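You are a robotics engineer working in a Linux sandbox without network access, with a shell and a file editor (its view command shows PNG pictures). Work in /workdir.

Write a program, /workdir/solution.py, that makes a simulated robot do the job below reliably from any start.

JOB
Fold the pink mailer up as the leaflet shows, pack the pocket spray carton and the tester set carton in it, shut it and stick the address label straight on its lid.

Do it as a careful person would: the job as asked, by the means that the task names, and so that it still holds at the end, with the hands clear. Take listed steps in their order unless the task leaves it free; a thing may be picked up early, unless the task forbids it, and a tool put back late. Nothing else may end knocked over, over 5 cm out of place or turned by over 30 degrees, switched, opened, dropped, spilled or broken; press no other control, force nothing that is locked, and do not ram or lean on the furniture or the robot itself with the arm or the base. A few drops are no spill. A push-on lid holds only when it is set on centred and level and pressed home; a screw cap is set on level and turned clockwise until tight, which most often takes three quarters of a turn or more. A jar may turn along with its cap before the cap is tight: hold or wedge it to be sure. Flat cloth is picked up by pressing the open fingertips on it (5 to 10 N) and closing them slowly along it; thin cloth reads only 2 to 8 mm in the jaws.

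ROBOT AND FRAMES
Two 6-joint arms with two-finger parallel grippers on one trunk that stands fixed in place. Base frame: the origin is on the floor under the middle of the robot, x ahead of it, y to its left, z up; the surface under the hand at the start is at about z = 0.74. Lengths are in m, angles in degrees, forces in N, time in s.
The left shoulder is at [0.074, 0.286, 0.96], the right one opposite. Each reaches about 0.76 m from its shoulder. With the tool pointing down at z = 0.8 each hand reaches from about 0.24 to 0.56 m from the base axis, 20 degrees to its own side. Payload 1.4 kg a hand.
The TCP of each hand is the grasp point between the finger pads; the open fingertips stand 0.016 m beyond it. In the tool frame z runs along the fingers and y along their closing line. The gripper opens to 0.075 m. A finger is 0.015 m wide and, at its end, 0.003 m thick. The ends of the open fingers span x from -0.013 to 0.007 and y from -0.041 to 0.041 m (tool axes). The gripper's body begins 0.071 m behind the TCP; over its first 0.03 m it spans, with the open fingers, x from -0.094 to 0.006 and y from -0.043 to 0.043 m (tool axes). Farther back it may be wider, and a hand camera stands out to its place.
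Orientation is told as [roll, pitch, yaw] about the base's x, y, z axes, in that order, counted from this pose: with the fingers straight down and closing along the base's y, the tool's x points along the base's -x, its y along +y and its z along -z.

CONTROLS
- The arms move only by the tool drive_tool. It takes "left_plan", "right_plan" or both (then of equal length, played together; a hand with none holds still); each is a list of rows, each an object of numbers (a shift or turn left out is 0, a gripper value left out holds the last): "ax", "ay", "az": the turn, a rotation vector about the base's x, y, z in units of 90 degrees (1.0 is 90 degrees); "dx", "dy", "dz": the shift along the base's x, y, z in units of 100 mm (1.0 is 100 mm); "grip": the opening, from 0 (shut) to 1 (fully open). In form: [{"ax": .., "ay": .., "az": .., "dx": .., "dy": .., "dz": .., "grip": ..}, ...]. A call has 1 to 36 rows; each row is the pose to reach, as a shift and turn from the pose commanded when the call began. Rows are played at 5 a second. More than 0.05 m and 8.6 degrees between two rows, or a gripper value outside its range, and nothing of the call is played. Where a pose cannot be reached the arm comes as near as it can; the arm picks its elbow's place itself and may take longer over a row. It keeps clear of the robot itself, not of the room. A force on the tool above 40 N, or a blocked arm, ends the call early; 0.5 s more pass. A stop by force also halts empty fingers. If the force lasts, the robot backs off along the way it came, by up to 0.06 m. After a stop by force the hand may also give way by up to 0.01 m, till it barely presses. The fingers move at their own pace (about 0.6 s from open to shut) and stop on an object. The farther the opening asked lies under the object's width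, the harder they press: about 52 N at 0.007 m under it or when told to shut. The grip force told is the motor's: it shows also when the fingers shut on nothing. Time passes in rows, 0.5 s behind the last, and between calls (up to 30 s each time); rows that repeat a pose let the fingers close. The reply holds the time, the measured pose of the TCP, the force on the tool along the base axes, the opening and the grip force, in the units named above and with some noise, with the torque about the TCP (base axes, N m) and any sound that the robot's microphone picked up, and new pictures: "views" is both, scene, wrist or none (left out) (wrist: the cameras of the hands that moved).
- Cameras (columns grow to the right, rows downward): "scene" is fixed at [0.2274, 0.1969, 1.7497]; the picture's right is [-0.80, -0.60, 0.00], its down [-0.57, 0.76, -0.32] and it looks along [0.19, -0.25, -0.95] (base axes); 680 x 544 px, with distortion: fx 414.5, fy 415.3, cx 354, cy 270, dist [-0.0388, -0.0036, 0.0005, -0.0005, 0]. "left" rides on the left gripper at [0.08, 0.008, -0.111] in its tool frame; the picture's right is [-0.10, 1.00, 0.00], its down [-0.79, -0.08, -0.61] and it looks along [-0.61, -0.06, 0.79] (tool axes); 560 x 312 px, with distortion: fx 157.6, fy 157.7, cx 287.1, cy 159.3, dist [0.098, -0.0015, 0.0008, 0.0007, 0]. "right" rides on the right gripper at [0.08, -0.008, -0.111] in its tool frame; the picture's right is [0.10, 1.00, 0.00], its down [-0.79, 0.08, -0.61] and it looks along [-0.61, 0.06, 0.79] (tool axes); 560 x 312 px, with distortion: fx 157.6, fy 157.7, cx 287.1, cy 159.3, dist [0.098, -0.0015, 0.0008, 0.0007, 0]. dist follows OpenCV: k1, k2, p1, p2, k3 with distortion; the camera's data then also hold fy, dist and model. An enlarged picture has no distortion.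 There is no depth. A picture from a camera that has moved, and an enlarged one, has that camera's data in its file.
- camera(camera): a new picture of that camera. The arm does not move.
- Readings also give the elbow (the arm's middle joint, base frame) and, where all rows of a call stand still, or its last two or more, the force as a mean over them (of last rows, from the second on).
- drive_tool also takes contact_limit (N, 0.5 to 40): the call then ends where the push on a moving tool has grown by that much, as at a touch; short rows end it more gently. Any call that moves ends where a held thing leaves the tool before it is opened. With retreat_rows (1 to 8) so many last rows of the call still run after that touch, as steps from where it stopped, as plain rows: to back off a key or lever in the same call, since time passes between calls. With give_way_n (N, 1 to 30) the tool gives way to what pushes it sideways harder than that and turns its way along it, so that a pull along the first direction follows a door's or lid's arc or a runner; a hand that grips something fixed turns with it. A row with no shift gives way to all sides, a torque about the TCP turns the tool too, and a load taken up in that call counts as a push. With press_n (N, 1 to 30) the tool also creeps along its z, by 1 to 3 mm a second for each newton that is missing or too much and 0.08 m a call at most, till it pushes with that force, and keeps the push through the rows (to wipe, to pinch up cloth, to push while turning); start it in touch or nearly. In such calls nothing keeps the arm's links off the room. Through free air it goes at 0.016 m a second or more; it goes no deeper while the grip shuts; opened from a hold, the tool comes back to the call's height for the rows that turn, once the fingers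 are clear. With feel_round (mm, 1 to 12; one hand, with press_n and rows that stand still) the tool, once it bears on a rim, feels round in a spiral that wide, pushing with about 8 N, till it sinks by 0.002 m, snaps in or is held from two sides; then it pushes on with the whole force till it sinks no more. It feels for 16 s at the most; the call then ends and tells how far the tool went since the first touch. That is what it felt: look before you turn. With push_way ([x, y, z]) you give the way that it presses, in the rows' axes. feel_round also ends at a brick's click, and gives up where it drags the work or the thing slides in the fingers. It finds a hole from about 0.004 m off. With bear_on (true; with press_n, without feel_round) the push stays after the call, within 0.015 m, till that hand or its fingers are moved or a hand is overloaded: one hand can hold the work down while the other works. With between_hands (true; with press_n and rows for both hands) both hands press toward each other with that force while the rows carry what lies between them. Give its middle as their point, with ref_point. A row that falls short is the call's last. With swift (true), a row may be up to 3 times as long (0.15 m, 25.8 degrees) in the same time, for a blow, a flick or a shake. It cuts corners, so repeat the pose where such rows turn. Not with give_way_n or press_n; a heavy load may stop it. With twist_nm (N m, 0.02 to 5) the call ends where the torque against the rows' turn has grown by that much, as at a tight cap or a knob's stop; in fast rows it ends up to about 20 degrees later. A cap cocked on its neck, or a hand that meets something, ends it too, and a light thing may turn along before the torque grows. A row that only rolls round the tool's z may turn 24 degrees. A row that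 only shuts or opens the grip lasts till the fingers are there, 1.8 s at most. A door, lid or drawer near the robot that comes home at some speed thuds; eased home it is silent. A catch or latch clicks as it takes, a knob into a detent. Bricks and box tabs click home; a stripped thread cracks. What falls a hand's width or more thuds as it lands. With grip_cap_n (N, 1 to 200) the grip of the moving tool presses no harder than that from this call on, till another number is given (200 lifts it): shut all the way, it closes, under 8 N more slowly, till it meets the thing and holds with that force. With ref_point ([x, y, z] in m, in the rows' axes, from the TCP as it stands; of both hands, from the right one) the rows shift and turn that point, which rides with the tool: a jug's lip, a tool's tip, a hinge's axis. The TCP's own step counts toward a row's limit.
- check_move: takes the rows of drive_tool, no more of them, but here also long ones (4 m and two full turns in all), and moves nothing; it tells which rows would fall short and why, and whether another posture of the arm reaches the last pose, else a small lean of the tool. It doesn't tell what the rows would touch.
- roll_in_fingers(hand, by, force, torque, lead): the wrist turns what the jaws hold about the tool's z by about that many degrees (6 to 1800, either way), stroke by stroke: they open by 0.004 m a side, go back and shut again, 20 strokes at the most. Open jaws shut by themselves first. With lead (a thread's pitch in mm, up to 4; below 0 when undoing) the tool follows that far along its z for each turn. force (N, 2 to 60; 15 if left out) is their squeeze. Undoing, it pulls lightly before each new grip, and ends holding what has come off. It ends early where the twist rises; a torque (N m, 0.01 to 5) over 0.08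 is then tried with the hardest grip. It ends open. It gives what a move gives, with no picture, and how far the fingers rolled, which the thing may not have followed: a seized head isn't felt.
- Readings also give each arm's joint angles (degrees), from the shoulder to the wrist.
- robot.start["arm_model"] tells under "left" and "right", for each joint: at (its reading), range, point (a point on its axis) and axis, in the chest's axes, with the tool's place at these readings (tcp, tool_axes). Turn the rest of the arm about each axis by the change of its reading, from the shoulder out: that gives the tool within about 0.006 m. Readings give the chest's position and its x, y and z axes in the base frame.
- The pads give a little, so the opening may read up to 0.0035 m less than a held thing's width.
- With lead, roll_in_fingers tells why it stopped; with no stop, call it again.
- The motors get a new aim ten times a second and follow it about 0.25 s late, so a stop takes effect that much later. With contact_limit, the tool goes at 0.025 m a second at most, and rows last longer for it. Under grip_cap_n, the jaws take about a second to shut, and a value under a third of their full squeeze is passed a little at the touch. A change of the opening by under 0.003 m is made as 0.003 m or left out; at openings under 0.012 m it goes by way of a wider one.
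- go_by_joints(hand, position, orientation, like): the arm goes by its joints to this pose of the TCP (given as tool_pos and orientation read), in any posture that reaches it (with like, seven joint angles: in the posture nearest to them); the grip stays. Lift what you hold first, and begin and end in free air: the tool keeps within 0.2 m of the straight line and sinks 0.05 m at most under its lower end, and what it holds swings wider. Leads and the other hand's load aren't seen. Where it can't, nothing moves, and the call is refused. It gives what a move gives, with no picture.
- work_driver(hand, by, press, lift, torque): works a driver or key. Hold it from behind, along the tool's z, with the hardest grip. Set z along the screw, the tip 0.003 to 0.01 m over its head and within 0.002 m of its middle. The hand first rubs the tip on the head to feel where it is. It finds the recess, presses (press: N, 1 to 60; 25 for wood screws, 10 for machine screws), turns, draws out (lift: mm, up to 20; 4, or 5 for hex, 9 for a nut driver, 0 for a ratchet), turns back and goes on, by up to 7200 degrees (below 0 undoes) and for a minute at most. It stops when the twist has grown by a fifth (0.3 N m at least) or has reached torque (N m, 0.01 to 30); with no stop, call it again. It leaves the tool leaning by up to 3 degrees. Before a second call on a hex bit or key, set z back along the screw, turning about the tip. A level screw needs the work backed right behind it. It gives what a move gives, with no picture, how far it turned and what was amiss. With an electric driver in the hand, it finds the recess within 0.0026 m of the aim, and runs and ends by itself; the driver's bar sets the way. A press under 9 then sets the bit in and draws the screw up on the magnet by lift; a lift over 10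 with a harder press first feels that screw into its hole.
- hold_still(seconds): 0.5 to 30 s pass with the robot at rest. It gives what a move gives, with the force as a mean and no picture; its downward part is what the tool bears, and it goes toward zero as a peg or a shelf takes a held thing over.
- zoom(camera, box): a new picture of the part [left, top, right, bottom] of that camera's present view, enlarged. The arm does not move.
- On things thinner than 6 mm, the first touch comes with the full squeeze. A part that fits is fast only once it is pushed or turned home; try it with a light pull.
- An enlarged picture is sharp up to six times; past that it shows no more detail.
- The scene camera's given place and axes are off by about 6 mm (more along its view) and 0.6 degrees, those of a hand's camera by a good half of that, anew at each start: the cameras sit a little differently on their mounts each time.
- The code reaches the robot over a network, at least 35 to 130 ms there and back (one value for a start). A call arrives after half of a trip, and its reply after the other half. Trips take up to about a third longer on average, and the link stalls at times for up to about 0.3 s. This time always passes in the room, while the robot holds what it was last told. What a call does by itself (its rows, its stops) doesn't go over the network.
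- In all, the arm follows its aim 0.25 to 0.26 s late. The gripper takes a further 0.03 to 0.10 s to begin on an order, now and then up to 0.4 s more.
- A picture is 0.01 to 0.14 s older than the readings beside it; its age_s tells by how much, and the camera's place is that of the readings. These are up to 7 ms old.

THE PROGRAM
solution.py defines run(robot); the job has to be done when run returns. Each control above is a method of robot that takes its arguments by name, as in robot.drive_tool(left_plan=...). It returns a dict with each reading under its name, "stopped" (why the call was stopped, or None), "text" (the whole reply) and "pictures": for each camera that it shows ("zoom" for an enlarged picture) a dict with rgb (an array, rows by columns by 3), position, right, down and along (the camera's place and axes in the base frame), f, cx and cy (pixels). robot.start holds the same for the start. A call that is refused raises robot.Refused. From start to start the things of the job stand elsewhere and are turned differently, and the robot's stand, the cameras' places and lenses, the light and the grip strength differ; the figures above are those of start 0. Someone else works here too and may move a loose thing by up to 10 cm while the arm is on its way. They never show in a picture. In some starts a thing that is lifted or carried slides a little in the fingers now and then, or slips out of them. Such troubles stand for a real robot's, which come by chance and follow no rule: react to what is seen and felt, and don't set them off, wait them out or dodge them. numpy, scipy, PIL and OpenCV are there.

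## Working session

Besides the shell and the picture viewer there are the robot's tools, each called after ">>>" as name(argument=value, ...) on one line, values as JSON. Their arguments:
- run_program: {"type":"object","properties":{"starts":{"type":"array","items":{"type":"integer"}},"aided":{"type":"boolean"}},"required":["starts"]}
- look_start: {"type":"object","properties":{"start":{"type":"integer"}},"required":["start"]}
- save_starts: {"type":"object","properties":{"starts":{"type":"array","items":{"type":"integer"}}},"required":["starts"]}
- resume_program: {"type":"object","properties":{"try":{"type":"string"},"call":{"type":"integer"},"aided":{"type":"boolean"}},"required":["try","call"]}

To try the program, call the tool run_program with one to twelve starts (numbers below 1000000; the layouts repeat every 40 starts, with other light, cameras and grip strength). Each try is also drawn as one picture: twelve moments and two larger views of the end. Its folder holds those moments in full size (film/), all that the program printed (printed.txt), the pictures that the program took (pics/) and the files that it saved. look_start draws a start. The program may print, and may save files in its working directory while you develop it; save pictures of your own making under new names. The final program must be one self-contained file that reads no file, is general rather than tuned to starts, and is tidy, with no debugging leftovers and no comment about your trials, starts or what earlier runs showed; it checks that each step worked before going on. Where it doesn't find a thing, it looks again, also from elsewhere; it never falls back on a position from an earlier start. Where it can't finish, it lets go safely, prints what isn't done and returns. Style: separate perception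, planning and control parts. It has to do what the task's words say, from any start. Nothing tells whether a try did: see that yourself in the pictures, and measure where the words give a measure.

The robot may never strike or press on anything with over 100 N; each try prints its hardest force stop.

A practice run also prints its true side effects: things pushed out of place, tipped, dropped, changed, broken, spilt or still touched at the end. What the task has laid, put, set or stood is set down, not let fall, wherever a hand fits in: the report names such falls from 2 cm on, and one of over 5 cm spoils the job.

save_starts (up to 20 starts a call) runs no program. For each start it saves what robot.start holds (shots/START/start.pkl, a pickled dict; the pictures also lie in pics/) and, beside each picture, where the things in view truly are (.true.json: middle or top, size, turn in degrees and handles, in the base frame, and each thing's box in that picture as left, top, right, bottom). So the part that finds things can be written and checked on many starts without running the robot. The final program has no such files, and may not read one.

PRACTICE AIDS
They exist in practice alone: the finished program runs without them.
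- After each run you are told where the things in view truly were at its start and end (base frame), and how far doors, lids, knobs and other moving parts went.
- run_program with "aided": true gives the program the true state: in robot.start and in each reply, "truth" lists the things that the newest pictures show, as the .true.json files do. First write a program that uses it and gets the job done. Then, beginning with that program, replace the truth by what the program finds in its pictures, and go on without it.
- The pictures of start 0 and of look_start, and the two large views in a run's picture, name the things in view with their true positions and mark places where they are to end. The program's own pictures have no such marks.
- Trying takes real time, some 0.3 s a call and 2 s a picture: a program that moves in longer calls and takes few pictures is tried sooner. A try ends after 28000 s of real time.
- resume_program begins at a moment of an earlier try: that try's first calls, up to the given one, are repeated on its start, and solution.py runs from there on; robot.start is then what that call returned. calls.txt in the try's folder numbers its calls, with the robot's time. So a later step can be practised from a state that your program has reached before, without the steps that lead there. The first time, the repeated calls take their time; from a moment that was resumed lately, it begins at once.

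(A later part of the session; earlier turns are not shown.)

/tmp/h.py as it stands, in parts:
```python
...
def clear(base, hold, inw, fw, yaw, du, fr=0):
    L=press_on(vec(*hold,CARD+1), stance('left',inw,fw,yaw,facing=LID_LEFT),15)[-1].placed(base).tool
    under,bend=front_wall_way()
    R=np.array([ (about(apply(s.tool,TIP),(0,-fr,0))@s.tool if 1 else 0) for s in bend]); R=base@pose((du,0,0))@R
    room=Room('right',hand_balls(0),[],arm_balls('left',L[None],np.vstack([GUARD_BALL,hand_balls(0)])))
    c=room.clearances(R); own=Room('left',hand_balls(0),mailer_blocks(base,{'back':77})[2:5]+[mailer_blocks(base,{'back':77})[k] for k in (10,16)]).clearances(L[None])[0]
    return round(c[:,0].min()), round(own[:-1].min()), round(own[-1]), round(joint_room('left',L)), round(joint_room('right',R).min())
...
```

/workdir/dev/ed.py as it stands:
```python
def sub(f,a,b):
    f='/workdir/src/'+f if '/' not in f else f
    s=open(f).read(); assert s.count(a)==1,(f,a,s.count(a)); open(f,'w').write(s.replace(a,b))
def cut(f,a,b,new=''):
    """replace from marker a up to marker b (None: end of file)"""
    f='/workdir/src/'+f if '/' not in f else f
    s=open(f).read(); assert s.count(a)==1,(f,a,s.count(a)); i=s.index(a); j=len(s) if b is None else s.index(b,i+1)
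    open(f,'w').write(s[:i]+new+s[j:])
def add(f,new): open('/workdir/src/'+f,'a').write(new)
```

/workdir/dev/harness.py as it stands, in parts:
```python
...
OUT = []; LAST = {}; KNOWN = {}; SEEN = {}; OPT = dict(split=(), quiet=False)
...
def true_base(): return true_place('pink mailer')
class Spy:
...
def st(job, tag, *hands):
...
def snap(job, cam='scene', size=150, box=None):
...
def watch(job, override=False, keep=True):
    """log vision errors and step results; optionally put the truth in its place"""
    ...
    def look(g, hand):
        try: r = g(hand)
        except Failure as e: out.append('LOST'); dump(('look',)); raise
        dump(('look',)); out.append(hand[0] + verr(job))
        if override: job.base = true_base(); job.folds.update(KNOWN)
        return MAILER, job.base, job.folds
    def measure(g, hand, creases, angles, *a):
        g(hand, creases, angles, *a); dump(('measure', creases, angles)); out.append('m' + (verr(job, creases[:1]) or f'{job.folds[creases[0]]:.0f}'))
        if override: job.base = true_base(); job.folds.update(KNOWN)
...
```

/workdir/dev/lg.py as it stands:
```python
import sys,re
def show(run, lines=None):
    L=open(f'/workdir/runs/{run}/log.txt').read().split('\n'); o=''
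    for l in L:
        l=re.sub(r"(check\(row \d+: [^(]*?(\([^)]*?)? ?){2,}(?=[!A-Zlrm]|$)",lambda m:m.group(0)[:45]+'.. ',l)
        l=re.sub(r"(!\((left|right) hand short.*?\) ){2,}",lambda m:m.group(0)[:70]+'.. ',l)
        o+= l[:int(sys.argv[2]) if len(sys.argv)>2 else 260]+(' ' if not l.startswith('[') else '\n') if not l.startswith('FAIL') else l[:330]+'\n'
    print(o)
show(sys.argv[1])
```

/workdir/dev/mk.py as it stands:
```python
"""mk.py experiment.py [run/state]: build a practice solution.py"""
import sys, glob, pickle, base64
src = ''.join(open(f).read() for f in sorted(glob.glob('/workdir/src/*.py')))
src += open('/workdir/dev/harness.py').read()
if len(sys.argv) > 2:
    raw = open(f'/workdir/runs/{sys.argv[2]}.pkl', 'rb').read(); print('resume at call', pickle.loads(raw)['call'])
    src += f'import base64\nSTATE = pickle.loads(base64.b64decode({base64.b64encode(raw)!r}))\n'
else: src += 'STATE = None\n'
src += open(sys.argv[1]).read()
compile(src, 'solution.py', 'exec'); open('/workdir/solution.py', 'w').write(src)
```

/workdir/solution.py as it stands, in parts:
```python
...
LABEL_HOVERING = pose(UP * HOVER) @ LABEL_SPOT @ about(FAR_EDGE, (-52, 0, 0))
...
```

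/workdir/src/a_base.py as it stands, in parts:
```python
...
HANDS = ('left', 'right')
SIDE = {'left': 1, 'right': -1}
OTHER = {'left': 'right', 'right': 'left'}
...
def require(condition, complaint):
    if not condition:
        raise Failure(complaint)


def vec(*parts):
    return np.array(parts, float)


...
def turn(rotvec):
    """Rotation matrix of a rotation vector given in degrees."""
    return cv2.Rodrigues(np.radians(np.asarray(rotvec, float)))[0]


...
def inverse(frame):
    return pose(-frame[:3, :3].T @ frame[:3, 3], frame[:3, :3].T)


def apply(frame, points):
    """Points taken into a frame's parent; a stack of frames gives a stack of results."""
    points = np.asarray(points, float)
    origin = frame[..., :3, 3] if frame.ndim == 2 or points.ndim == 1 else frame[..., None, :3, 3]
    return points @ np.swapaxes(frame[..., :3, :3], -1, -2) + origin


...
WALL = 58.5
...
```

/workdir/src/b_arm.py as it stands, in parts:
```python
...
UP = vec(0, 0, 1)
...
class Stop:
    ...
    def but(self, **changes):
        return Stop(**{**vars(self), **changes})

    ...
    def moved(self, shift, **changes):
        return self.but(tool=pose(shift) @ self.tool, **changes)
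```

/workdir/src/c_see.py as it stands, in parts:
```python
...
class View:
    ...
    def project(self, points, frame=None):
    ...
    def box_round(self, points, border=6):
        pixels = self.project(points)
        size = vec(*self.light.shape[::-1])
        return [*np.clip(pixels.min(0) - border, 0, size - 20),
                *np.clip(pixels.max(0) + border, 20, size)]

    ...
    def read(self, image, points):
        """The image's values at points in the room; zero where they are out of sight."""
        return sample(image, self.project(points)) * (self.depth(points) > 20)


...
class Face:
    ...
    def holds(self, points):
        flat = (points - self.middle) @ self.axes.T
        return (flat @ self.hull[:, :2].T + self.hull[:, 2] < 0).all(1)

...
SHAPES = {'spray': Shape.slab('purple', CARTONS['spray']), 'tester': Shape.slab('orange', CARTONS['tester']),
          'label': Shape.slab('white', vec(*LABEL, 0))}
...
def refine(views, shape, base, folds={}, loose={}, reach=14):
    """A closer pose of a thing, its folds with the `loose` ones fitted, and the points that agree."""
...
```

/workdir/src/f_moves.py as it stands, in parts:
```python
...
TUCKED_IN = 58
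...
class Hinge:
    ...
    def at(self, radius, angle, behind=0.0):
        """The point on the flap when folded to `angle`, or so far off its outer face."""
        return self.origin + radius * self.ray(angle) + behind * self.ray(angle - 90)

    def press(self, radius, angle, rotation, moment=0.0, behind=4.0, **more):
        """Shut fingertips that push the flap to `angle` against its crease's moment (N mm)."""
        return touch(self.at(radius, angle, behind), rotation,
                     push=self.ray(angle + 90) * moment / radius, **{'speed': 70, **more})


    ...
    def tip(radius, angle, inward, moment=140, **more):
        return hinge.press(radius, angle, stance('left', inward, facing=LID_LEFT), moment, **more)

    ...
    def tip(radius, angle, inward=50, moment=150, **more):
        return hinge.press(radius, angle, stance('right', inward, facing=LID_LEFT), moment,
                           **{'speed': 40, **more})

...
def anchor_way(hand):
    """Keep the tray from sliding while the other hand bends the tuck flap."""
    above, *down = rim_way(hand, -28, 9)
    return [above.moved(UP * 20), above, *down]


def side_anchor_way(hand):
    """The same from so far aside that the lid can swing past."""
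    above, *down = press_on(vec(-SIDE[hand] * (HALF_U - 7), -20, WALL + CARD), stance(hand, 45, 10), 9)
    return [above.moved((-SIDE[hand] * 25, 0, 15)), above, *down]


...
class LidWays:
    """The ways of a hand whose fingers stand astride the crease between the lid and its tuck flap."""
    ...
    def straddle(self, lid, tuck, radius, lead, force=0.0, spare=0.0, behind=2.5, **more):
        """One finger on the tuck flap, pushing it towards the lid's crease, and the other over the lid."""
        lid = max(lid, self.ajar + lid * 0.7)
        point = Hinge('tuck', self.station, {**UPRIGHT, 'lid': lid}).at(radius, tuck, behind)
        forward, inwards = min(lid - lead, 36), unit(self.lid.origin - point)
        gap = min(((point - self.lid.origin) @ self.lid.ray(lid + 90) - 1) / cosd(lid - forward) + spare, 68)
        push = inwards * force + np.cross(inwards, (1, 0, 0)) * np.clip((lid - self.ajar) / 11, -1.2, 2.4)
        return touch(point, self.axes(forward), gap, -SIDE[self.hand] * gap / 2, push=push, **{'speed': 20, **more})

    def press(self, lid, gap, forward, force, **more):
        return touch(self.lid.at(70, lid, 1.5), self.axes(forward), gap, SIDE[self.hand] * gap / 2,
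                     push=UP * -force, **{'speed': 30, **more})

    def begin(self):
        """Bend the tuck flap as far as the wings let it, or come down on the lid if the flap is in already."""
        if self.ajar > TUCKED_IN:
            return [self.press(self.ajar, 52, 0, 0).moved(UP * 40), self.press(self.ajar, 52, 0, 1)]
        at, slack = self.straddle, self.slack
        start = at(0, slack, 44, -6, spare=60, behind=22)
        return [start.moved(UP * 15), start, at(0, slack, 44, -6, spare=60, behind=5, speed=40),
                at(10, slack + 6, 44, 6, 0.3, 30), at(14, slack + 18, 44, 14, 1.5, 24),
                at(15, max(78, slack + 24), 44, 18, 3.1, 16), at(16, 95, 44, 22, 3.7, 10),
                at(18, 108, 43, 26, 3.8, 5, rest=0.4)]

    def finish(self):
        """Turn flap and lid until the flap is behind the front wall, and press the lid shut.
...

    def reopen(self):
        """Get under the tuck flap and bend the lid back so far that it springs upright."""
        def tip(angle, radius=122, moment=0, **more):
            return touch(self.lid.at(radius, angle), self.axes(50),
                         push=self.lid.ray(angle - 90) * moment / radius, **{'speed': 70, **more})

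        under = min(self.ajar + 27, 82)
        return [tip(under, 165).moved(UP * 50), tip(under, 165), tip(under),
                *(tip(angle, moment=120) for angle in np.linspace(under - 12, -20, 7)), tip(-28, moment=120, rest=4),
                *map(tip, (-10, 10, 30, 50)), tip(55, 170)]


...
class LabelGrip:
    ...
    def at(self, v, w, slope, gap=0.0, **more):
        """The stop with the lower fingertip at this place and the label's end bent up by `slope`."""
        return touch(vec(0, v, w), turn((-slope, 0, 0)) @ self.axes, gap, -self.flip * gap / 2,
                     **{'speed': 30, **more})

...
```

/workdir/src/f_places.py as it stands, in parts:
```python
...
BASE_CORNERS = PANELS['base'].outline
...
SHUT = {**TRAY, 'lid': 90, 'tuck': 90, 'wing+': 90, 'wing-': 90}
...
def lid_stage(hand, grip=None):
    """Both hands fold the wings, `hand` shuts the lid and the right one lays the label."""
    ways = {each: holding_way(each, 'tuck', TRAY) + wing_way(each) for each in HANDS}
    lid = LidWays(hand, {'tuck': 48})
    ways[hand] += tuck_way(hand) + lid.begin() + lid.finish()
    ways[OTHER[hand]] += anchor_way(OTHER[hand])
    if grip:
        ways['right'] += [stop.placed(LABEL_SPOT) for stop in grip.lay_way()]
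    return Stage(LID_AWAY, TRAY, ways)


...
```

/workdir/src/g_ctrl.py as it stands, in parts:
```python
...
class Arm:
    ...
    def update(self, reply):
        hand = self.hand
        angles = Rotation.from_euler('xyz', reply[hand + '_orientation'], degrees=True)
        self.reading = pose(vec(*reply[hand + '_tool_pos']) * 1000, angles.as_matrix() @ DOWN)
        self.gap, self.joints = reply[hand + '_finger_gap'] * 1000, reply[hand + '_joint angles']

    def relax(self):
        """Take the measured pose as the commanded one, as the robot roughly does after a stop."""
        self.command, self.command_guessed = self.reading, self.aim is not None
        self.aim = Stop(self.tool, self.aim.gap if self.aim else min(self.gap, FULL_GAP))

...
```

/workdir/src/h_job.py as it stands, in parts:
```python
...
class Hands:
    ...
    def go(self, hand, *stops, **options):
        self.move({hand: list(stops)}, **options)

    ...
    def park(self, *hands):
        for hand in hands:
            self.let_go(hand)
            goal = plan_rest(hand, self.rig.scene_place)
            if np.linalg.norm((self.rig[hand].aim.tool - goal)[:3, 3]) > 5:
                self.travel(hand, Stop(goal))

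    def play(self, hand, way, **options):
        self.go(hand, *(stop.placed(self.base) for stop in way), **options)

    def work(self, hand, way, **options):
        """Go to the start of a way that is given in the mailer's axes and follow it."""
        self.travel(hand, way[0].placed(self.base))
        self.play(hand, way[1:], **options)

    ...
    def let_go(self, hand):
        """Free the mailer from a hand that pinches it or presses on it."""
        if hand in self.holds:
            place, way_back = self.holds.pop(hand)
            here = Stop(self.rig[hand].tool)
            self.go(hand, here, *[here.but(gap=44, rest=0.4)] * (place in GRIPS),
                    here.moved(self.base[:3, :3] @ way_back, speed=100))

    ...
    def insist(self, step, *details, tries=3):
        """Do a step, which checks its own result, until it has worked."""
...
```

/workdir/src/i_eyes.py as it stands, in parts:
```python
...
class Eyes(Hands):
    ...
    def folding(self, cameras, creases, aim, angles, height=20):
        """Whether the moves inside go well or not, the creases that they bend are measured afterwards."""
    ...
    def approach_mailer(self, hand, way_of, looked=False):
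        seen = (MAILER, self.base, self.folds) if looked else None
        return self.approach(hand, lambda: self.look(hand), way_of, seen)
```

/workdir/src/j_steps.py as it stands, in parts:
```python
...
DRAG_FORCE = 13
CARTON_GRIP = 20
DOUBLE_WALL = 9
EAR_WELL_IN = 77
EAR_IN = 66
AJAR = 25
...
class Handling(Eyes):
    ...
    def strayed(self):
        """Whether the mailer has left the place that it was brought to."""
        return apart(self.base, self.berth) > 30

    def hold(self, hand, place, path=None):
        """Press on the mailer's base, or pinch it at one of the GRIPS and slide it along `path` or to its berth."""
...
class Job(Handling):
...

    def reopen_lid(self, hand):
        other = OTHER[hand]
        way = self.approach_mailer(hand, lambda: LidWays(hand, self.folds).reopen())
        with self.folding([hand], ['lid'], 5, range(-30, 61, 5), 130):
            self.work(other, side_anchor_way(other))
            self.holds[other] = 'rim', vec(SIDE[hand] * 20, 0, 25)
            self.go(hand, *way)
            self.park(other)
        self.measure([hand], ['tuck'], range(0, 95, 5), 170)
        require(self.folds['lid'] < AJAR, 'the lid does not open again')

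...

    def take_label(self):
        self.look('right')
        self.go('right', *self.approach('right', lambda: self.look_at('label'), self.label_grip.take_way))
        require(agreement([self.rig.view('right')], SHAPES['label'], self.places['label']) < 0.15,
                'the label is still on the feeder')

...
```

```bash
cd /workdir && grep -n "^def lid_way" -A36 runs/160_start20/solution.py | cut -d- -f2- | cut -c1-150; for r in 161 162 163 164 165; do echo == $r; cut -c1-170 runs/$r*/printed.txt; done
```

```text
1243:def lid_way(hand, folds):
    """Squeeze the tuck flap towards the lid, turn both until it is behind the front wall, and press the lid shut."""
    station, first, slack = -SIDE[hand] * 3, folds.get('lid', 0), folds['tuck']
    top = Hinge('lid', station)

    def axes(forward):
        return turn((forward, 0, 0)) @ stance(hand, 26, 0, -90)

    def straddle(lid, tuck, radius, lead, force=0.0, spare=0.0, behind=2.5, **more):
        """One finger on the tuck flap, pushing it towards the lid's crease, and the other over the lid."""
        lid = max(lid, min(first + lid * 0.7, 49) if force else first)
        point = Hinge('tuck', station, {**UPRIGHT, 'lid': lid}).at(radius, tuck, behind)
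        forward, inwards = min(lid - lead, 36), unit(top.origin - point)
        gap = min(((point - top.origin) @ top.ray(lid + 90) - 1) / cosd(lid - forward) + spare, 68)
        push = inwards * force + np.cross(inwards, (1, 0, 0)) * np.clip((lid - first) / 11, -1.2, 2.4)
        return touch(point, axes(forward), gap, -SIDE[hand] * gap / 2, push=push, **{'speed': 20, **more})

    def press(angle, gap, forward, force, **more):
        return touch(top.at(64, angle, 1.5), axes(forward), gap, SIDE[hand] * gap / 2,
                     push=UP * -force, speed=30, **more)

    home = [press(82, 68, 12, 4), press(90, 70, 15, 5), press(90, 70, 15, 10, rest=8),
            press(90, 70, 15, 0), press(90, 70, 15, 0).moved(UP * 70, speed=100)]
    if first > 70:
        return [press(first, 66, 20, 0).moved(UP * 30), *home]
    start = straddle(0, slack, 42, -6, spare=60, behind=22)
    return [start.moved(UP * 15), start, straddle(0, slack, 42, -6, spare=60, behind=5, speed=40),
            straddle(10, slack + 6, 42, 6, 0.3, 30), straddle(14, slack + 18, 42, 14, 1.5, 24),
            straddle(15, max(78, slack + 24), 42, 18, 3.1, 16), straddle(16, 95, 41, 22, 3.7, 9),
            straddle(18, 108, 39, 26, 3.8, 3, rest=0.4), straddle(20, 124, 38, 28, 2.2, rest=0.6),
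            *(straddle(lid, 124, 38, 28, 1.7 - lid / 50, speed=30) for lid in (28, 38, 48, 57, 66)),
            press(71, 42, 24, 4), press(76, 58, 12, 4), *home]


# ============================================================== planning: the cartons

GRIP_DEPTH = 10.0
== 161
1: r[111 -70 30] lag[9 -18 -4] F[5 -3 3] g0 l[-46 -53 37] lag[0 -1 2] F[0 -1 -4] g2 box[0 -1 0]y0 F=90 fe+=2
2: r[108 -49 31] lag[12 -8 -4] F[5 -2 2] g0 l[-46 -53 37] lag[0 -2 2] F[0 -1 -4] g2 box[0 -1 0]y0 fe+=32
3: r[112 -27 31] lag[8 -21 -5] F[5 -3 2] g0 l[-46 -53 37] lag[0 -2 2] F[0 -1 -4] g2 box[0 -1 0]y0 fe+=54
4: r[109 -13 33] lag[9 -25 -8] F[4 -4 2] g0 l[-46 -53 37] lag[0 -2 2] F[0 -1 -4] g2 box[0 -1 0]y0 fe+=63
5: r[103 -6 33] lag[10 -23 -8] F[4 -4 2] g0 l[-46 -53 37] lag[0 -2 2] F[0 -1 -4] g2 box[0 -1 0]y0 fe+=71
6: r[95 -2 33] lag[11 -21 -9] F[5 -4 1] g0 l[-46 -53 37] lag[0 -2 2] F[0 -1 -4] g2 box[0 -1 0]y0 fe+=81
7: r[86 3 33] lag[12 -21 -10] F[5 -4 1] g0 l[-46 -53 37] lag[0 -2 2] F[0 -1 -4] g2 box[0 -1 0]y0 fe+=40
8: r[76 3 32] lag[14 -19 -10] F[5 -4 0] g0 l[-46 -53 37] lag[0 -2 2] F[0 -1 -4] g2 box[0 -1 0]y0 
[35.6, 52.6, 0.0, 102.7, -26.8, 45.2, 51.4] [-1.2  0.6  0.1  3.7 -1.6 -2.9] [-0.  -1.9 -0.9  2.  -0.5 -2. ]
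== 162
left give+sag [-0.5 -0.3 -0.8  1.7  1.   0.2] [-2.5 -3.3  5.3]
left give+sag [-0.2 -0.2 -0.3  0.3  0.2  0.1] [-0.   0.2  2.2]
right give+sag [-0.9  1.4 -3.4  3.8 -1.9 -2.1] [-8.3 -8.3  8.1]
right give+sag [-0.1  0.3 -0.2  0.2 -0.3 -0.3] [-0.8 -1.2 -0.2]
== 163
[  4   7  15  20  23  27  32  38  40  43  46  48  50  52  54  56  58 100 104 108] [68, 68, 65, 64, 58, 52, 44, 36, 36, 36, 36, 36, 37, 42, 58, 68, 70, 70, 70, 70]
6 l<-4,-1,0>: l[-5 12 127] lag[2 -1 4] F[0 1 -3] g45 box[4 1 0]y-0 B=91 L=16 T=113
7 : l[-3 10 126] lag[0 2 -4] F[0 0 -5] g37 box[4 3 0]y-1 L=22 T=115
8 : l[-2 1 120] lag[-1 3 -4] F[-1 -1 -5] g36 box[4 3 0]y-1 L=30
9 : l[-3 -11 106] lag[0 6 1] F[-1 -1 -4] g36 box[4 3 0]y-1 L=44
10 !!STOP@527(s: l[-4 -17 89] lag[1 5 8] F[-2 -2 0] g36 box[4 7 0]y-1 L=59 T=112
11 : l[-3 -22 77] lag[0 5 9] F[-3 -3 1] g36 box[4 7 0]y-1 L=69
12 : l[-2 -22 70] lag[-1 2 4] F[-2 -2 0] g36 box[5 10 0]y-0 L=74 T=110
13 : l[-2 -23 71] lag[-1 -4 3] F[-3 -3 -1] g42 box[4 7 0]y-0 F=88 T=100
14 : l[-3 -31 68] lag[0 -6 3] F[-2 -2 -1] g58 box[3 -10 0]y-1 
15 : l[-2 -30 68] lag[-1 -13 -4] F[-2 -4 -3] g68 box[2 -13 2]y-0t2 
16 : l[-3 -40 52] lag[0 -5 1] F[-2 -2 -3] g71 box[0 -18 0]y-0 F=89 L=92 T=88
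== 164
3 ['0.1']: l[-4 20 162] lag[1 0 1] F[0 -1 -2] g63 box[1 1 0]y1 B=91 L=16 T=66
4 ['0.4']: l[-5 16 152] lag[2 -1 4] F[0 0 -3] g57 box[1 1 0]y1 T=78
5 ['0.6']: l[-5 13 136] lag[2 0 5] F[0 1 -2] g54 box[1 1 0]y1 L=19 T=96
6 ['0.4']: l[-6 12 126] lag[3 0 5] F[0 1 -3] g43 box[2 0 0]y1 L=17 T=113
['stopped in row 6 (left hand): the held thing left the tool; the commanded pose is now the measured onetime_s: 1205.7']
7 ['1.4', '1.5']: l[-4 5 123] lag[1 8 -1] F[1 2 -4] g36 box[2 0 0]y1 L=26
8 ['2.7']: l[-2 -5 115] lag[-1 9 1] F[0 0 -3] g36 box[2 0 0]y1 L=35 T=115
9 ['1.8']: l[-4 -13 104] lag[1 8 3] F[0 0 -3] g36 box[2 0 0]y1 L=46
10 ['2.5']: l[-4 -18 88] lag[1 6 9] F[-2 -1 0] g36 box[2 5 0]y-0 L=61 T=113
11 ['2.8']: l[-4 -22 76] lag[1 5 10] F[-2 -2 2] g36 box[2 6 0]y-0 L=70
12 ['0.0']: l[-3 -21 71] lag[0 1 4] F[-1 -1 0] g36 box[1 9 0]y-0 L=75 T=111
13 ['0.0']: l[-3 -24 71] lag[0 -2 3] F[-1 -2 -1] g43 box[2 7 0]y-0 T=100
== 165
after stop: l[-4 -16 108] lag[0 0 0] F[0 0 0] g36 box[3 2 0]y-0 B=91 L=47 T=103
0.9
```

View /workdir/runs/171_start25/snaps.png

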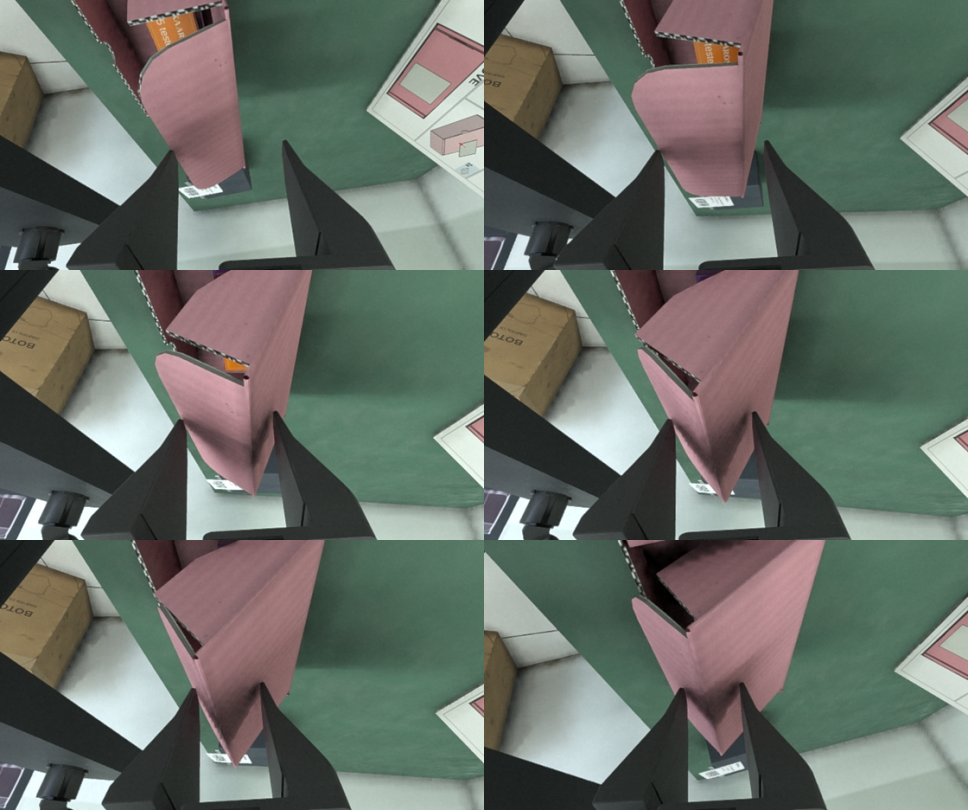

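```bash
cd /workdir && cat > /tmp/e.py <<'EOF'
exec(open('/workdir/dev/ed.py').read())
sub('f_moves.py', "        lid = max(lid, self.ajar + lid * 0.7)\n", "        lid += self.ajar * (1 - lid / 66)\n")
sub('f_moves.py', """        start = at(0, slack, 44, -6, spare=60, behind=22)
        return [start.moved(UP * 15), start, at(0, slack, 44, -6, spare=60, behind=5, speed=40),
                at(10, slack + 6, 44, 6, 0.3, 30), at(14, slack + 18, 44, 14, 1.5, 24),
                at(15, max(78, slack + 24), 44, 18, 3.1, 16), at(16, 95, 44, 22, 3.7, 10),
                at(18, 108, 43, 26, 3.8, 5, rest=0.4)]""", """        start = at(0, slack, 41, -6, spare=60, behind=22)
        return [start.moved(UP * 15), start, at(0, slack, 41, -6, spare=60, behind=5, speed=40),
                at(10, slack + 6, 41, 6, 0.3, 30), at(14, slack + 18, 41, 14, 1.5, 24),
                at(15, max(78, slack + 24), 42, 18, 3.1, 16), at(16, 95, 42, 22, 3.7, 10),
                at(18, 108, 42, 26, 3.8, 5, rest=0.4)]""")
EOF
python /tmp/e.py; cat > dev/x2.py <<'EOF'
def run(robot):
    job = begin(robot); watch(job); OPT['stop'] = True
    hand = 'left'; a = job.rig[hand]
    if RETRY:
        for h in HANDS: job.rig[h].relax()
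        job.folds.update({'lid': -5, 'tuck': 55, 'wing+': 100, 'wing-': 100}); job.base = true_base(); job.look(hand)
    way = job.approach_mailer(hand, lambda: LidWays(hand, job.folds).begin()); print(job.folds['lid'], job.folds['tuck'], OUT); OUT.clear()
    def show(tag): st(job, f'{tag} {re.findall("left_grip_force: (.*)", job.rig.heard)} {re.findall("stopped in (row ..)", job.rig.heard)}', hand); job.rig.heard = ''
    job.rig.heard = ''; job.go(hand, *way, grip_cap_n=10); show('begin')
    L = LidWays(hand, job.folds)
    swing = [L.straddle(20, 116, 41, 26, 2.8, speed=12), *(L.straddle(lid, 116, r, 24, 2.2 - lid / 40, speed=30) for lid, r in ((29, 40), (38, 39), (46, 38), (54, 37), (62, 36)))]
    swing = [s.but(gap=s.gap - d) for s, d in zip(swing, (4, 12, 18, 20, 20, 20))]
    job.play(hand, swing[:4], grip_cap_n=5); show('46'); snap(job, hand, box=(150, 40, 430, 230))
    job.play(hand, swing[4:]); show('62'); snap(job, hand, box=(150, 40, 430, 230))
    job.play(hand, L.finish()[6:], grip_cap_n=10); show('end')
RETRY = True
EOF
python dev/mk.py dev/x2.py 160_start25/s21
```

```text
resume at call 543
```

>>> resume_program(try="170_start25", call=678, aided=true)

```text
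start 25: the program ran to its end; ended at 1490 s after 29 calls; force stops 0; side effects: none; picture: runs/172_start25/film.png
truly, at the start (base frame, m): pink mailer middle [0.483, -0.034, 0.741], turned 9.0 degrees; pocket spray carton middle [0.401, 0.292, 0.749], turned 49.0 degrees; pink mailer inside top [0.482, -0.03, 0.742], turned 9.0 degrees; tester set carton middle [0.622, 0.24, 0.748], turned 25.0 degrees; address label middle [0.377, -0.313, 0.815], turned -82.0 degrees; pink mailer left inner wall middle [0.305, -0.062, 0.741], turned to -0.0 degrees (shut 90.0, open 0.0); pink mailer left wall top middle [0.336, -0.057, 0.741], turned to -0.0 degrees (shut 90.0, open 0.0); pink mailer left outer wall middle [0.368, -0.052, 0.741], turned to -0.0 degrees (shut 90.0, open 0.0); pink mailer left front ear middle [0.39, -0.128, 0.741], turned to -0.0 degrees (shut 90.0, open 0.0); pink mailer left lid wing middle [0.361, 0.109, 0.741], turned to 0.0 degrees (shut 90.0, open 0.0); pink mailer tuck flap middle [0.447, 0.199, 0.741], turned to -0.0 degrees (shut 90.0, open 0.0); pink mailer left back ear middle [0.366, 0.028, 0.741], turned to 0.0 degrees (shut 90.0, open 0.0); pink mailer lid middle [0.458, 0.124, 0.741], turned to -0.0 degrees (shut 90.0, open 0.0); pink mailer front wall middle [0.495, -0.113, 0.741], turned to 0.0 degrees (shut 90.0, open 0.0); pink mailer back wall middle [0.471, 0.046, 0.741], turned to -0.0 degrees (shut 90.0, open 0.0); label feeder middle [0.419, -0.307, 0.777], turned -82.0 degrees
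truly, at the end (base frame, m): pink mailer middle [0.416, 0.002, 0.741], turned -92.0 degrees; pocket spray carton middle [0.428, 0.0, 0.751], turned -92.0 degrees; tester set carton middle [0.427, 0.002, 0.769], turned -92.0 degrees; address label middle [0.377, -0.313, 0.815], turned -82.0 degrees; pink mailer lid middle [0.416, 0.002, 0.798], turned to 91.5 degrees (shut 90.0, open 0.0); pink mailer front wall middle [0.364, 0.004, 0.77], turned to 89.3 degrees (shut 90.0, open 0.0); pink mailer tuck flap middle [0.367, 0.004, 0.769], turned to 88.1 degrees (shut 90.0, open 0.0); pink mailer left wall top middle [0.419, 0.086, 0.8], turned to 84.9 degrees (shut 90.0, open 0.0); pink mailer left lid wing middle [0.42, 0.075, 0.777], turned to 101.7 degrees (shut 90.0, open 0.0); pink mailer left front ear middle [0.39, 0.088, 0.769], turned to 89.4 degrees (shut 90.0, open 0.0); pink mailer right wall top middle [0.412, -0.082, 0.8], turned to 95.0 degrees (shut 90.0, open 0.0); pink mailer left inner wall middle [0.419, 0.083, 0.772], turned to 94.4 degrees (shut 90.0, open 0.0); pink mailer left outer wall middle [0.42, 0.089, 0.771], turned to 89.5 degrees (shut 90.0, open 0.0); pink mailer right lid wing middle [0.413, -0.072, 0.776], turned to 97.9 degrees (shut 90.0, open 0.0); pink mailer back wall middle [0.466, 0.0, 0.771], turned to 91.0 degrees (shut 90.0, open 0.0); pink mailer right inner wall middle [0.412, -0.079, 0.771], turned to 84.3 degrees (shut 90.0, open 0.0)
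truly, parts that move: pink mailer left inner wall turns from 90 (shut) to 0 (open) degrees: -0 at the start, -0 to 94.4 on the way, 94.4 at the end; pink mailer left wall top turns from 90 (shut) to 0 (open) degrees: -0 at the start, -0 to 84.9 on the way, 84.9 at the end; pink mailer left outer wall turns from 90 (shut) to 0 (open) degrees: -0 at the start, -0 to 89.6 on the way, 89.5 at the end; pink mailer left front ear turns from 90 (shut) to 0 (open) degrees: -0 at the start, -0 to 89.4 on the way, 89.4 at the end; pink mailer left lid wing turns from 90 (shut) to 0 (open) degrees: 0 at the start, 0 to 101.8 on the way, 101.7 at the end; pink mailer tuck flap turns from 90 (shut) to 0 (open) degrees: -0 at the start, -0 to 113.6 on the way, 88.1 at the end; pink mailer left back ear turns from 90 (shut) to 0 (open) degrees: 0 at the start, 0 to 0 on the way, 0 at the end; pink mailer lid turns from 90 (shut) to 0 (open) degrees: -0 at the start, -4.5 to 91.5 on the way, 91.5 at the end
-5.20823444465155 54.06152121358123 ['l<-1,-1,-0>', 'l<-2,0,0>']
begin ['0.1'] []: l[-7 16 122] lag[4 1 9] F[0 1 -1] g48 box[3 14 0]y-3 i+=84 L=29 t+=95 T=99
46 ['3.1'] []: l[-7 -17 96] lag[4 3 8] F[-1 -2 0] g31 box[2 7 0]y-3 B=91 L=57 T=114
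62 ['3.6'] []: l[-7 -27 78] lag[4 2 4] F[0 0 -2] g28 box[2 7 0]y-3 L=71
end ['0.1', '0.0'] []: l[-5 -46 127] lag[2 0 5] F[0 0 2] g55 box[2 7 0]y-2 L=92 T=88
```

```bash
cd /workdir && cat > /tmp/e.py <<'EOF'
exec(open('/workdir/dev/ed.py').read())
s = open('/workdir/src/f_moves.py').read()
i, j = s.index('    def begin(self):'), s.index('    def reopen(self):')
s = s[:i] + '''    def bend(self):
        """Come down on the tuck flap and bend it, with the lid leaning forward so that the mailer does not tip."""
        at, slack = self.straddle, self.slack
        start = at(0, slack, 41, -6, spare=60, behind=22)
        return [start.moved(UP * 15), start, at(0, slack, 41, -6, spare=60, behind=5, speed=40),
                at(10, slack + 6, 41, 6, 0.3, 30), at(14, slack + 18, 41, 14, 1.5, 24),
                at(15, max(78, slack + 24), 42, 18, 3.1, 16)]

    def swing(self):
        """Bend the flap as far as the wings let it, and turn it with the lid until it is behind the front wall.

        The two form a wedge that creeps out of the jaws, so these keep closing gently while they turn."""
        at = self.straddle
        return [at(16, 95, 42, 22, 3.7, 10), at(18, 108, 42, 26, 3.8, 5, rest=0.4),
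                at(20, 116, 41, 26, 2.8, speed=12).but(gap=34),
                *(at(lid, 116, 43 - lid / 9, 24, 2.6 - lid / 50, speed=30).but(gap=16) for lid in (29, 38, 46, 54, 62))]

    def land(self):
        """Come down on a lid whose flap is behind the front wall already."""
        return [self.press(self.ajar, 52, 0, 0).moved(UP * 40), self.press(self.ajar, 52, 0, 1)]

    def home(self):
        shut = self.press(90, 56, 0, 0)
        rolling = [self.press(71, 30, 20, 3), self.press(76, 38, 5, 4)] if self.ajar < TUCKED_IN else []
        return rolling + [self.press(84, 52, 0, 5), shut.but(push=UP * -10, rest=8), shut,
                          shut.moved(UP * 70, speed=100)]

''' + s[j:]
open('/workdir/src/f_moves.py', 'w').write(s)
sub('f_places.py', "lid.begin() + lid.finish()\n    ways[OTHER[hand]] += anchor_way(OTHER[hand])", "lid.bend() + lid.swing() + lid.home()\n    ways[OTHER[hand]] += anchor_way(OTHER[hand]) + side_anchor_way(OTHER[hand])")
s = open('/workdir/src/j_steps.py').read()
i, j = s.index('    def reopen_lid(self'), s.index('    def take_label(self')
s = s[:i] + '''    def anchor_aside(self, hand):
        self.work(hand, side_anchor_way(hand))
        self.holds[hand] = 'rim', vec(-SIDE[hand] * 20, 0, 25)

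    def reopen_lid(self, hand):
        way = self.approach_mailer(hand, lambda: LidWays(hand, self.folds).reopen())
        with self.folding([hand], ['lid'], 5, range(-30, 61, 5), 130):
            self.anchor_aside(OTHER[hand])
            self.go(hand, *way)
            self.park(OTHER[hand])
        self.measure([hand], ['tuck'], range(0, 95, 5), 170)
        require(self.folds['lid'] < AJAR, 'the lid does not open again')

    def ready_lid(self, hand):
        """Undo a try in which the tuck flap missed: stand the lid up and bring the mailer back."""
        if self.folds.get('lid', 0) > AJAR:
            self.reopen_lid(hand)
        if self.strayed():
            self.hold(OTHER[hand], 'front')
            self.park(OTHER[hand])

    def shut_lid(self, hand):
        tucked = self.folds.get('lid', 0) > TUCKED_IN
        if not tucked:
            self.ready_lid(hand)
        way = self.approach_mailer(hand, lambda: (LidWays.land if tucked else LidWays.bend)(LidWays(hand, self.folds)))
        lid = LidWays(hand, self.folds)
        with self.folding([hand], ['lid'], 90, range(0, 95, 5), 50):
            if not tucked:
                self.anchor_aside(OTHER[hand])
            self.go(hand, *way, grip_cap_n=WEDGE_GRIP)
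            if not tucked:
                self.play(hand, lid.swing())
                self.let_go(OTHER[hand])
            self.play(hand, lid.home())
            self.folds.update(SHUT)
            self.park(OTHER[hand])
        if self.folds['lid'] < TUCKED_IN:
            self.folds.update({'tuck': 55, 'wing+': 100, 'wing-': 100})
        require(self.folds['lid'] > 84, 'the lid does not stay shut')
        self.park(hand)

''' + s[j:]
s = s.replace("CARTON_GRIP = 20\n", "CARTON_GRIP = 20\nWEDGE_GRIP = 5\n")
open('/workdir/src/j_steps.py', 'w').write(s)
EOF
python /tmp/e.py; cat > dev/x2.py <<'EOF'
def run(robot):
    job = begin(robot); watch(job); OPT['stop'] = True
    hand = 'left'; a = job.rig[hand]
    if RETRY:
        for h in HANDS: job.rig[h].relax()
        job.folds.update({'lid': -5, 'tuck': 55, 'wing+': 100, 'wing-': 100}); job.base = true_base(); job.look(hand)
    go = job.go
    def traced(h, *s, **k):
        job.rig.heard = ''; go(h, *s, **k)
        if h == hand and len(s) in (5, 6, 8): st(job, f'{len(s)} {re.findall("left_grip_force: (.*)", job.rig.heard)} {re.findall("stopped in (row ..)", job.rig.heard)}', *HANDS)
        if h == hand and len(s) == 8: snap(job)
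    job.go = traced
    job.insist(job.shut_lid, hand); print(open('log.txt').read())
RETRY = True
EOF
python dev/mk.py dev/x2.py 160_start25/s21
```

```text
resume at call 543
```

>>> resume_program(try="170_start25", call=678, aided=true)

```text
start 25: the program ran to its end; ended at 1517 s after 38 calls; force stops 0; side effects: none; picture: runs/173_start25/film.png
truly, at the start (base frame, m): pink mailer middle [0.483, -0.034, 0.741], turned 9.0 degrees; pocket spray carton middle [0.401, 0.292, 0.749], turned 49.0 degrees; pink mailer inside top [0.482, -0.03, 0.742], turned 9.0 degrees; tester set carton middle [0.622, 0.24, 0.748], turned 25.0 degrees; address label middle [0.377, -0.313, 0.815], turned -82.0 degrees; pink mailer left inner wall middle [0.305, -0.062, 0.741], turned to -0.0 degrees (shut 90.0, open 0.0); pink mailer left wall top middle [0.336, -0.057, 0.741], turned to -0.0 degrees (shut 90.0, open 0.0); pink mailer left outer wall middle [0.368, -0.052, 0.741], turned to -0.0 degrees (shut 90.0, open 0.0); pink mailer left front ear middle [0.39, -0.128, 0.741], turned to -0.0 degrees (shut 90.0, open 0.0); pink mailer left lid wing middle [0.361, 0.109, 0.741], turned to 0.0 degrees (shut 90.0, open 0.0); pink mailer tuck flap middle [0.447, 0.199, 0.741], turned to -0.0 degrees (shut 90.0, open 0.0); pink mailer left back ear middle [0.366, 0.028, 0.741], turned to 0.0 degrees (shut 90.0, open 0.0); pink mailer lid middle [0.458, 0.124, 0.741], turned to -0.0 degrees (shut 90.0, open 0.0); pink mailer front wall middle [0.495, -0.113, 0.741], turned to 0.0 degrees (shut 90.0, open 0.0); pink mailer back wall middle [0.471, 0.046, 0.741], turned to -0.0 degrees (shut 90.0, open 0.0); label feeder middle [0.419, -0.307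, 0.777], turned -82.0 degrees
truly, at the end (base frame, m): pink mailer middle [0.409, 0.003, 0.741], turned -90.0 degrees; address label middle [0.377, -0.313, 0.815], turned -82.0 degrees; label feeder middle [0.419, -0.307, 0.777], turned -82.0 degrees
truly, parts that move: pink mailer left inner wall turns from 90 (shut) to 0 (open) degrees: -0 at the start, -0 to 94.3 on the way, 94.3 at the end; pink mailer left wall top turns from 90 (shut) to 0 (open) degrees: -0 at the start, -0 to 84.9 on the way, 84.9 at the end; pink mailer left outer wall turns from 90 (shut) to 0 (open) degrees: -0 at the start, -0 to 89.5 on the way, 89.5 at the end; pink mailer left front ear turns from 90 (shut) to 0 (open) degrees: -0 at the start, -0 to 89.4 on the way, 89.4 at the end; pink mailer left lid wing turns from 90 (shut) to 0 (open) degrees: 0 at the start, 0 to 101.8 on the way, 101.7 at the end; pink mailer tuck flap turns from 90 (shut) to 0 (open) degrees: -0 at the start, -0 to 114.9 on the way, 88.1 at the end; pink mailer left back ear turns from 90 (shut) to 0 (open) degrees: 0 at the start, 0 to 0 on the way, 0 at the end; pink mailer lid turns from 90 (shut) to 0 (open) degrees: -0 at the start, -4.5 to 91.5 on the way, 91.5 at the end
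5 ['1.0'] []: l[-7 19 148] lag[4 3 10] F[0 1 -1] g59 r[80 -18 61] lag[0 -2 -1] F[0 0 -9] g0 box[2 0 0]y-0 i+=84 L=18 t+=96 T=79
8 ['3.4'] []: l[-7 -28 77] lag[4 3 6] F[1 1 -1] g32 r[80 -18 61] lag[0 -2 -1] F[0 0 -9] g0 box[2 1 0]y-0 L=71 T=115
6 ['0.0', '0.1'] []: l[-6 -45 126] lag[3 -1 6] F[0 -1 2] g56 r[99 -18 83] lag[1 0 3] F[1 0 1] g0 box[1 0 0]y-0 L=92 T=88
shut_lid l l<-0,-1,-0> l<-2,-0,0> m<-2,-0,-0 L90/92 w-90/102> B=91
```

```bash
cd /workdir && for s in 22 23 24; do python dev/lg.py 160_start$s 330 | tail -3; done; sed -n '/^class LabelGrip/,$p' src/f_moves.py; sed -n '/def look_at(self/,/def approach(self/p' src/i_eyes.py
```

```text
lay_label  [s24 580]
press_label la<2,3,0> on(19,4,1) la<1,2,-0> on(19,4,0)  [s25 592]
END t=1196 t-86 sp(-3,12,180)z11 te(-4,5,180)z29 la(20,5,-0)z59 {'name': 'address label', 'centre': [0.412, -0.018, 0.799], 'size': [0.06, 0.08, 0.0], 'yaw': -90.0, 'tilt': 3, 'foot_top_z': [0.797, 0.801]}  
lay_label  [s24 476]
press_label la<1,-1,0> on(20,-9,0) la<1,-0,0> on(20,-9,0)  [s25 488]
END t=1029 i+86 i-96 t-83 sp(-3,13,180)z11 te(-6,5,180)z29 la(20,-9,0)z59 {'name': 'address label', 'centre': [0.38, -0.021, 0.799], 'size': [0.06, 0.08, 0.0], 'yaw': -91.0, 'tilt': 3, 'foot_top_z': [0.797, 0.801]}  
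lay_label  [s24 533]
press_label la<1,-1,1> on(22,3,-0) la<2,-1,0> on(22,4,-0)  [s25 545]
END t=1175 i+85 i-85 t+94 t-95 sp(0,12,-179)z11 te(-4,4,-0)z29 la(22,4,-0)z59 {'name': 'address label', 'centre': [0.369, -0.046, 0.799], 'size': [0.06, 0.08, 0.0], 'yaw': -90.0, 'tilt': 3, 'foot_top_z': [0.797, 0.801]}  
class LabelGrip:
    """A pinch on the label's free end by fingers that come `askew`; ways are in the label's axes."""

    LAYING_SLOPE = 48

    def __init__(self, slope, askew, flip):
        self.slope, self.askew, self.flip = slope, askew, flip
        z = vec(sind(askew), cosd(askew), 0)
        x = np.cross(UP, z) * flip
        self.axes = np.stack([x, np.cross(z, x), z], 1)

    def at(self, v, w, slope, gap=0.0, **more):
        """The stop with the lower fingertip at this place and the label's end bent up by `slope`."""
        return touch(vec(0, v, w), turn((-slope, 0, 0)) @ self.axes, gap, -self.flip * gap / 2,
                     **{'speed': 30, **more})

    def take_way(self):
        """Come up under the free end and shut the jaws while it bends up; then peel it off."""
        slope = self.slope
        end, gap = 14 * cosd(slope) - LABEL[1] / 2, min(25 / cosd(slope), FULL_GAP)
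        depth = min(17, gap * cosd(slope) - 5)
        clear = self.at(end - 15, -depth, slope, gap)
        return [clear.moved(UP * 45), clear, self.at(end + 3, -depth, slope, gap), self.at(end + 5, -3, slope, 26),
                self.at(end + 9, 4, slope, 12, speed=15), self.at(end + 14, 10, slope, speed=10, rest=0.8),
                *(self.at(v, w, slope) for v, w in ((-15, 25), (-8, 50), (0, 85)))]

    def label_balls(self):
        """Balls in tool axes that fill the label in the jaws."""
        spots = [(u, v, 0) for u in (-20, 0, 20) for v in (0, 20, 40, 58)]
        return np.c_[apply(inverse(self.at(0, 0, 0).tool), spots), [16] * len(spots)]

    def lay_way(self):
        """Set the far edge down and lower the rest about it; then peel the lower finger off the glue.

        Meanwhile the upper finger holds the label on the lid."""
        free = LABEL[1] - BITE
        end = LABEL[1] / 2 - free

        def hinged(angle, lift=0):
            return self.at(LABEL[1] / 2 - free * cosd(angle), free * sind(angle) + lift, self.LAYING_SLOPE)

        def holding(gap, force, w=0, **more):
            return touch(vec(0, end + 23, w), turn((-96, 0, 0)) @ self.axes, gap, self.flip * gap / 2,
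                         push=UP * -force, **{'speed': 15, **more})

        return [hinged(50, 35), hinged(50, HOVER), hinged(50, 5), *map(hinged, (40, 25, 10, 4)),
                self.at(end, 4, self.LAYING_SLOPE, 24, rest=0.6), self.at(end - 5, 5, 72, 26), holding(30, 0, 2),
                holding(30, 7, rest=0.4), holding(56, 7, speed=8, rest=0.6), holding(56, 0),
                holding(56, 0, 40, speed=60)]


def smooth_way():
    """Press the laid label down spot by spot, from its far end on."""
    way = []
    for v in (32, 16, 0, -16, -32):
        above, down, pressed = press_on(vec(0, v, 1), stance('right', 0, 15), 7)
        way += [stop.but(gap=34) for stop in (above, down, pressed.but(rest=0.6), down, above.but(speed=60))]
    return way


def on_lid(label):
    """Whether a label at this pose in the mailer's axes lies straight and wholly on the lid."""
    corners = apply(label, SHAPES['label'].faces['top'].outline)
    return abs(wrap(yaw_of(label), 180)) < 6 and (abs(corners[:, :2]) < (WING_U, HALF_V + 3)).all()
    def look_at(self, name):
        """Find a carton or the label anew from close by; search the table if it is gone."""
        hand, shape = 'right' if name == 'label' else 'left', SHAPES[name]
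        for attempt in range(4):
            place = self.places[name]
            view = self.view_of(hand, place[:3, 3], 10 * attempt)
            view.clear &= 1 - view.cover([apply(panel_frames(self.base, self.folds)['front'], PANELS['front'].outline)])
            found = locate([view], shape, place)
            if found:
                self.places[name] = found[0]
                if apart(found[0], place) < 40:
                    return shape, found[0], {}
            else:
                self.find_thing(name, [self.overview()] * (attempt % 2 == 0))
        raise Failure(f'the {name} cannot be made out')

    def check_cartons(self):
        """Look again at those of the waiting cartons that seem to have been moved."""
        waiting = [name for name in CARTONS if name in self.places]
        views = [self.rig.view('scene')] if waiting else []
        for name in waiting:
            if agreement(views, SHAPES[name], self.places[name]) < -0.2:
                self.look_at(name)
                self.park('left')

    def look_at_hovering_label(self):
        """The level shift that puts the far edge of the label in the jaws over its place on the lid."""
        shape, meant = SHAPES['label'], self.base @ LABEL_HOVERING
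        view = self.rig.view('scene', self.overviews[-1].box_round(apply(self.base, BASE_CORNERS * 1.4 + UP * WALL)))
        found, _, agreed = refine([view], shape, meant, reach=20)
        view.clear &= 1 - view.cover([apply(found, shape.faces['top'].outline * 1.2)])
        base = refine([view], MAILER, self.base, self.folds)[0]
        return (apply(base @ LABEL_HOVERING, FAR_EDGE) - apply(found, FAR_EDGE)) * (1, 1, 0) * (agreed > 12)

    def look_at_lid(self):
        """Find the label that lies on the shut mailer, and the mailer under it."""
        for inward in (0, 25):
            meant = self.base @ LABEL_SPOT
            views = [self.view_of('right', meant[:3, 3], inward)]
            found = locate(views, SHAPES['label'], meant)
            if found:
                bases = self.base, found[0] @ inverse(LABEL_SPOT)
                self.base = max((refine(views, MAILER, base, self.folds) for base in bases),
                                key=lambda fit: fit[2])[0]
                return SHAPES['label'], found[0], {}
        raise Failure('the label is not seen on the lid')

    def approach(self, hand, sight, way_of, seen=None):
```

```bash
cd /workdir && cat > dev/x2.py <<'EOF'
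def run(robot):
    job = begin(robot); watch(job); OPT['stop'] = True
    def lab(tag):
        st(job, tag, 'right'); t = SEEN['address label']; inv = inverse(job.base)
        print('   label', apply(inv @ LAST['gauge'], vec(*t['centre']) * 1000), t['tilt'], t['foot_top_z'], t['yaw'])
    hover = job.look_at_hovering_label
    def spy():
        lab('hover'); print(apply(LABEL_HOVERING, vec(0, 0, 0)))
        shape, meant = SHAPES['label'], job.base @ LABEL_HOVERING
        view = job.rig.view('scene', job.overviews[-1].box_round(apply(job.base, BASE_CORNERS * 1.4 + UP * WALL)))
        found, _, agreed = refine([view], shape, meant, reach=20); print('found', (inverse(job.base) @ found)[:3, 3], agreed)
        im = view.rgb.copy()
        for pl, col in ((meant, (0, 255, 0)), (found, (255, 0, 0))): cv2.polylines(im, [np.round(view.project(apply(pl, shape.faces['top'].outline))).astype(np.int32)], True, col, 1)
        cv2.imwrite('hover.png', im[..., ::-1])
        s = hover(); print('shift', job.base[:3, :3].T @ s); return s
    job.look_at_hovering_label = spy
    go = job.go
    def traced(h, *s, **k):
        if len(s) == 13:
            for i, j in ((0, 2), (2, 4), (4, 6), (6, 7), (7, 10), (10, 13)): go(h, *s[i:j]); lab(f'{j - 1}')
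        else: go(h, *s, **k)
    job.go = traced
    job.insist(job.lay_label); print(open('log.txt').read())
EOF
python dev/mk.py dev/x2.py 160_start23/s23
```

```text
resume at call 469
```

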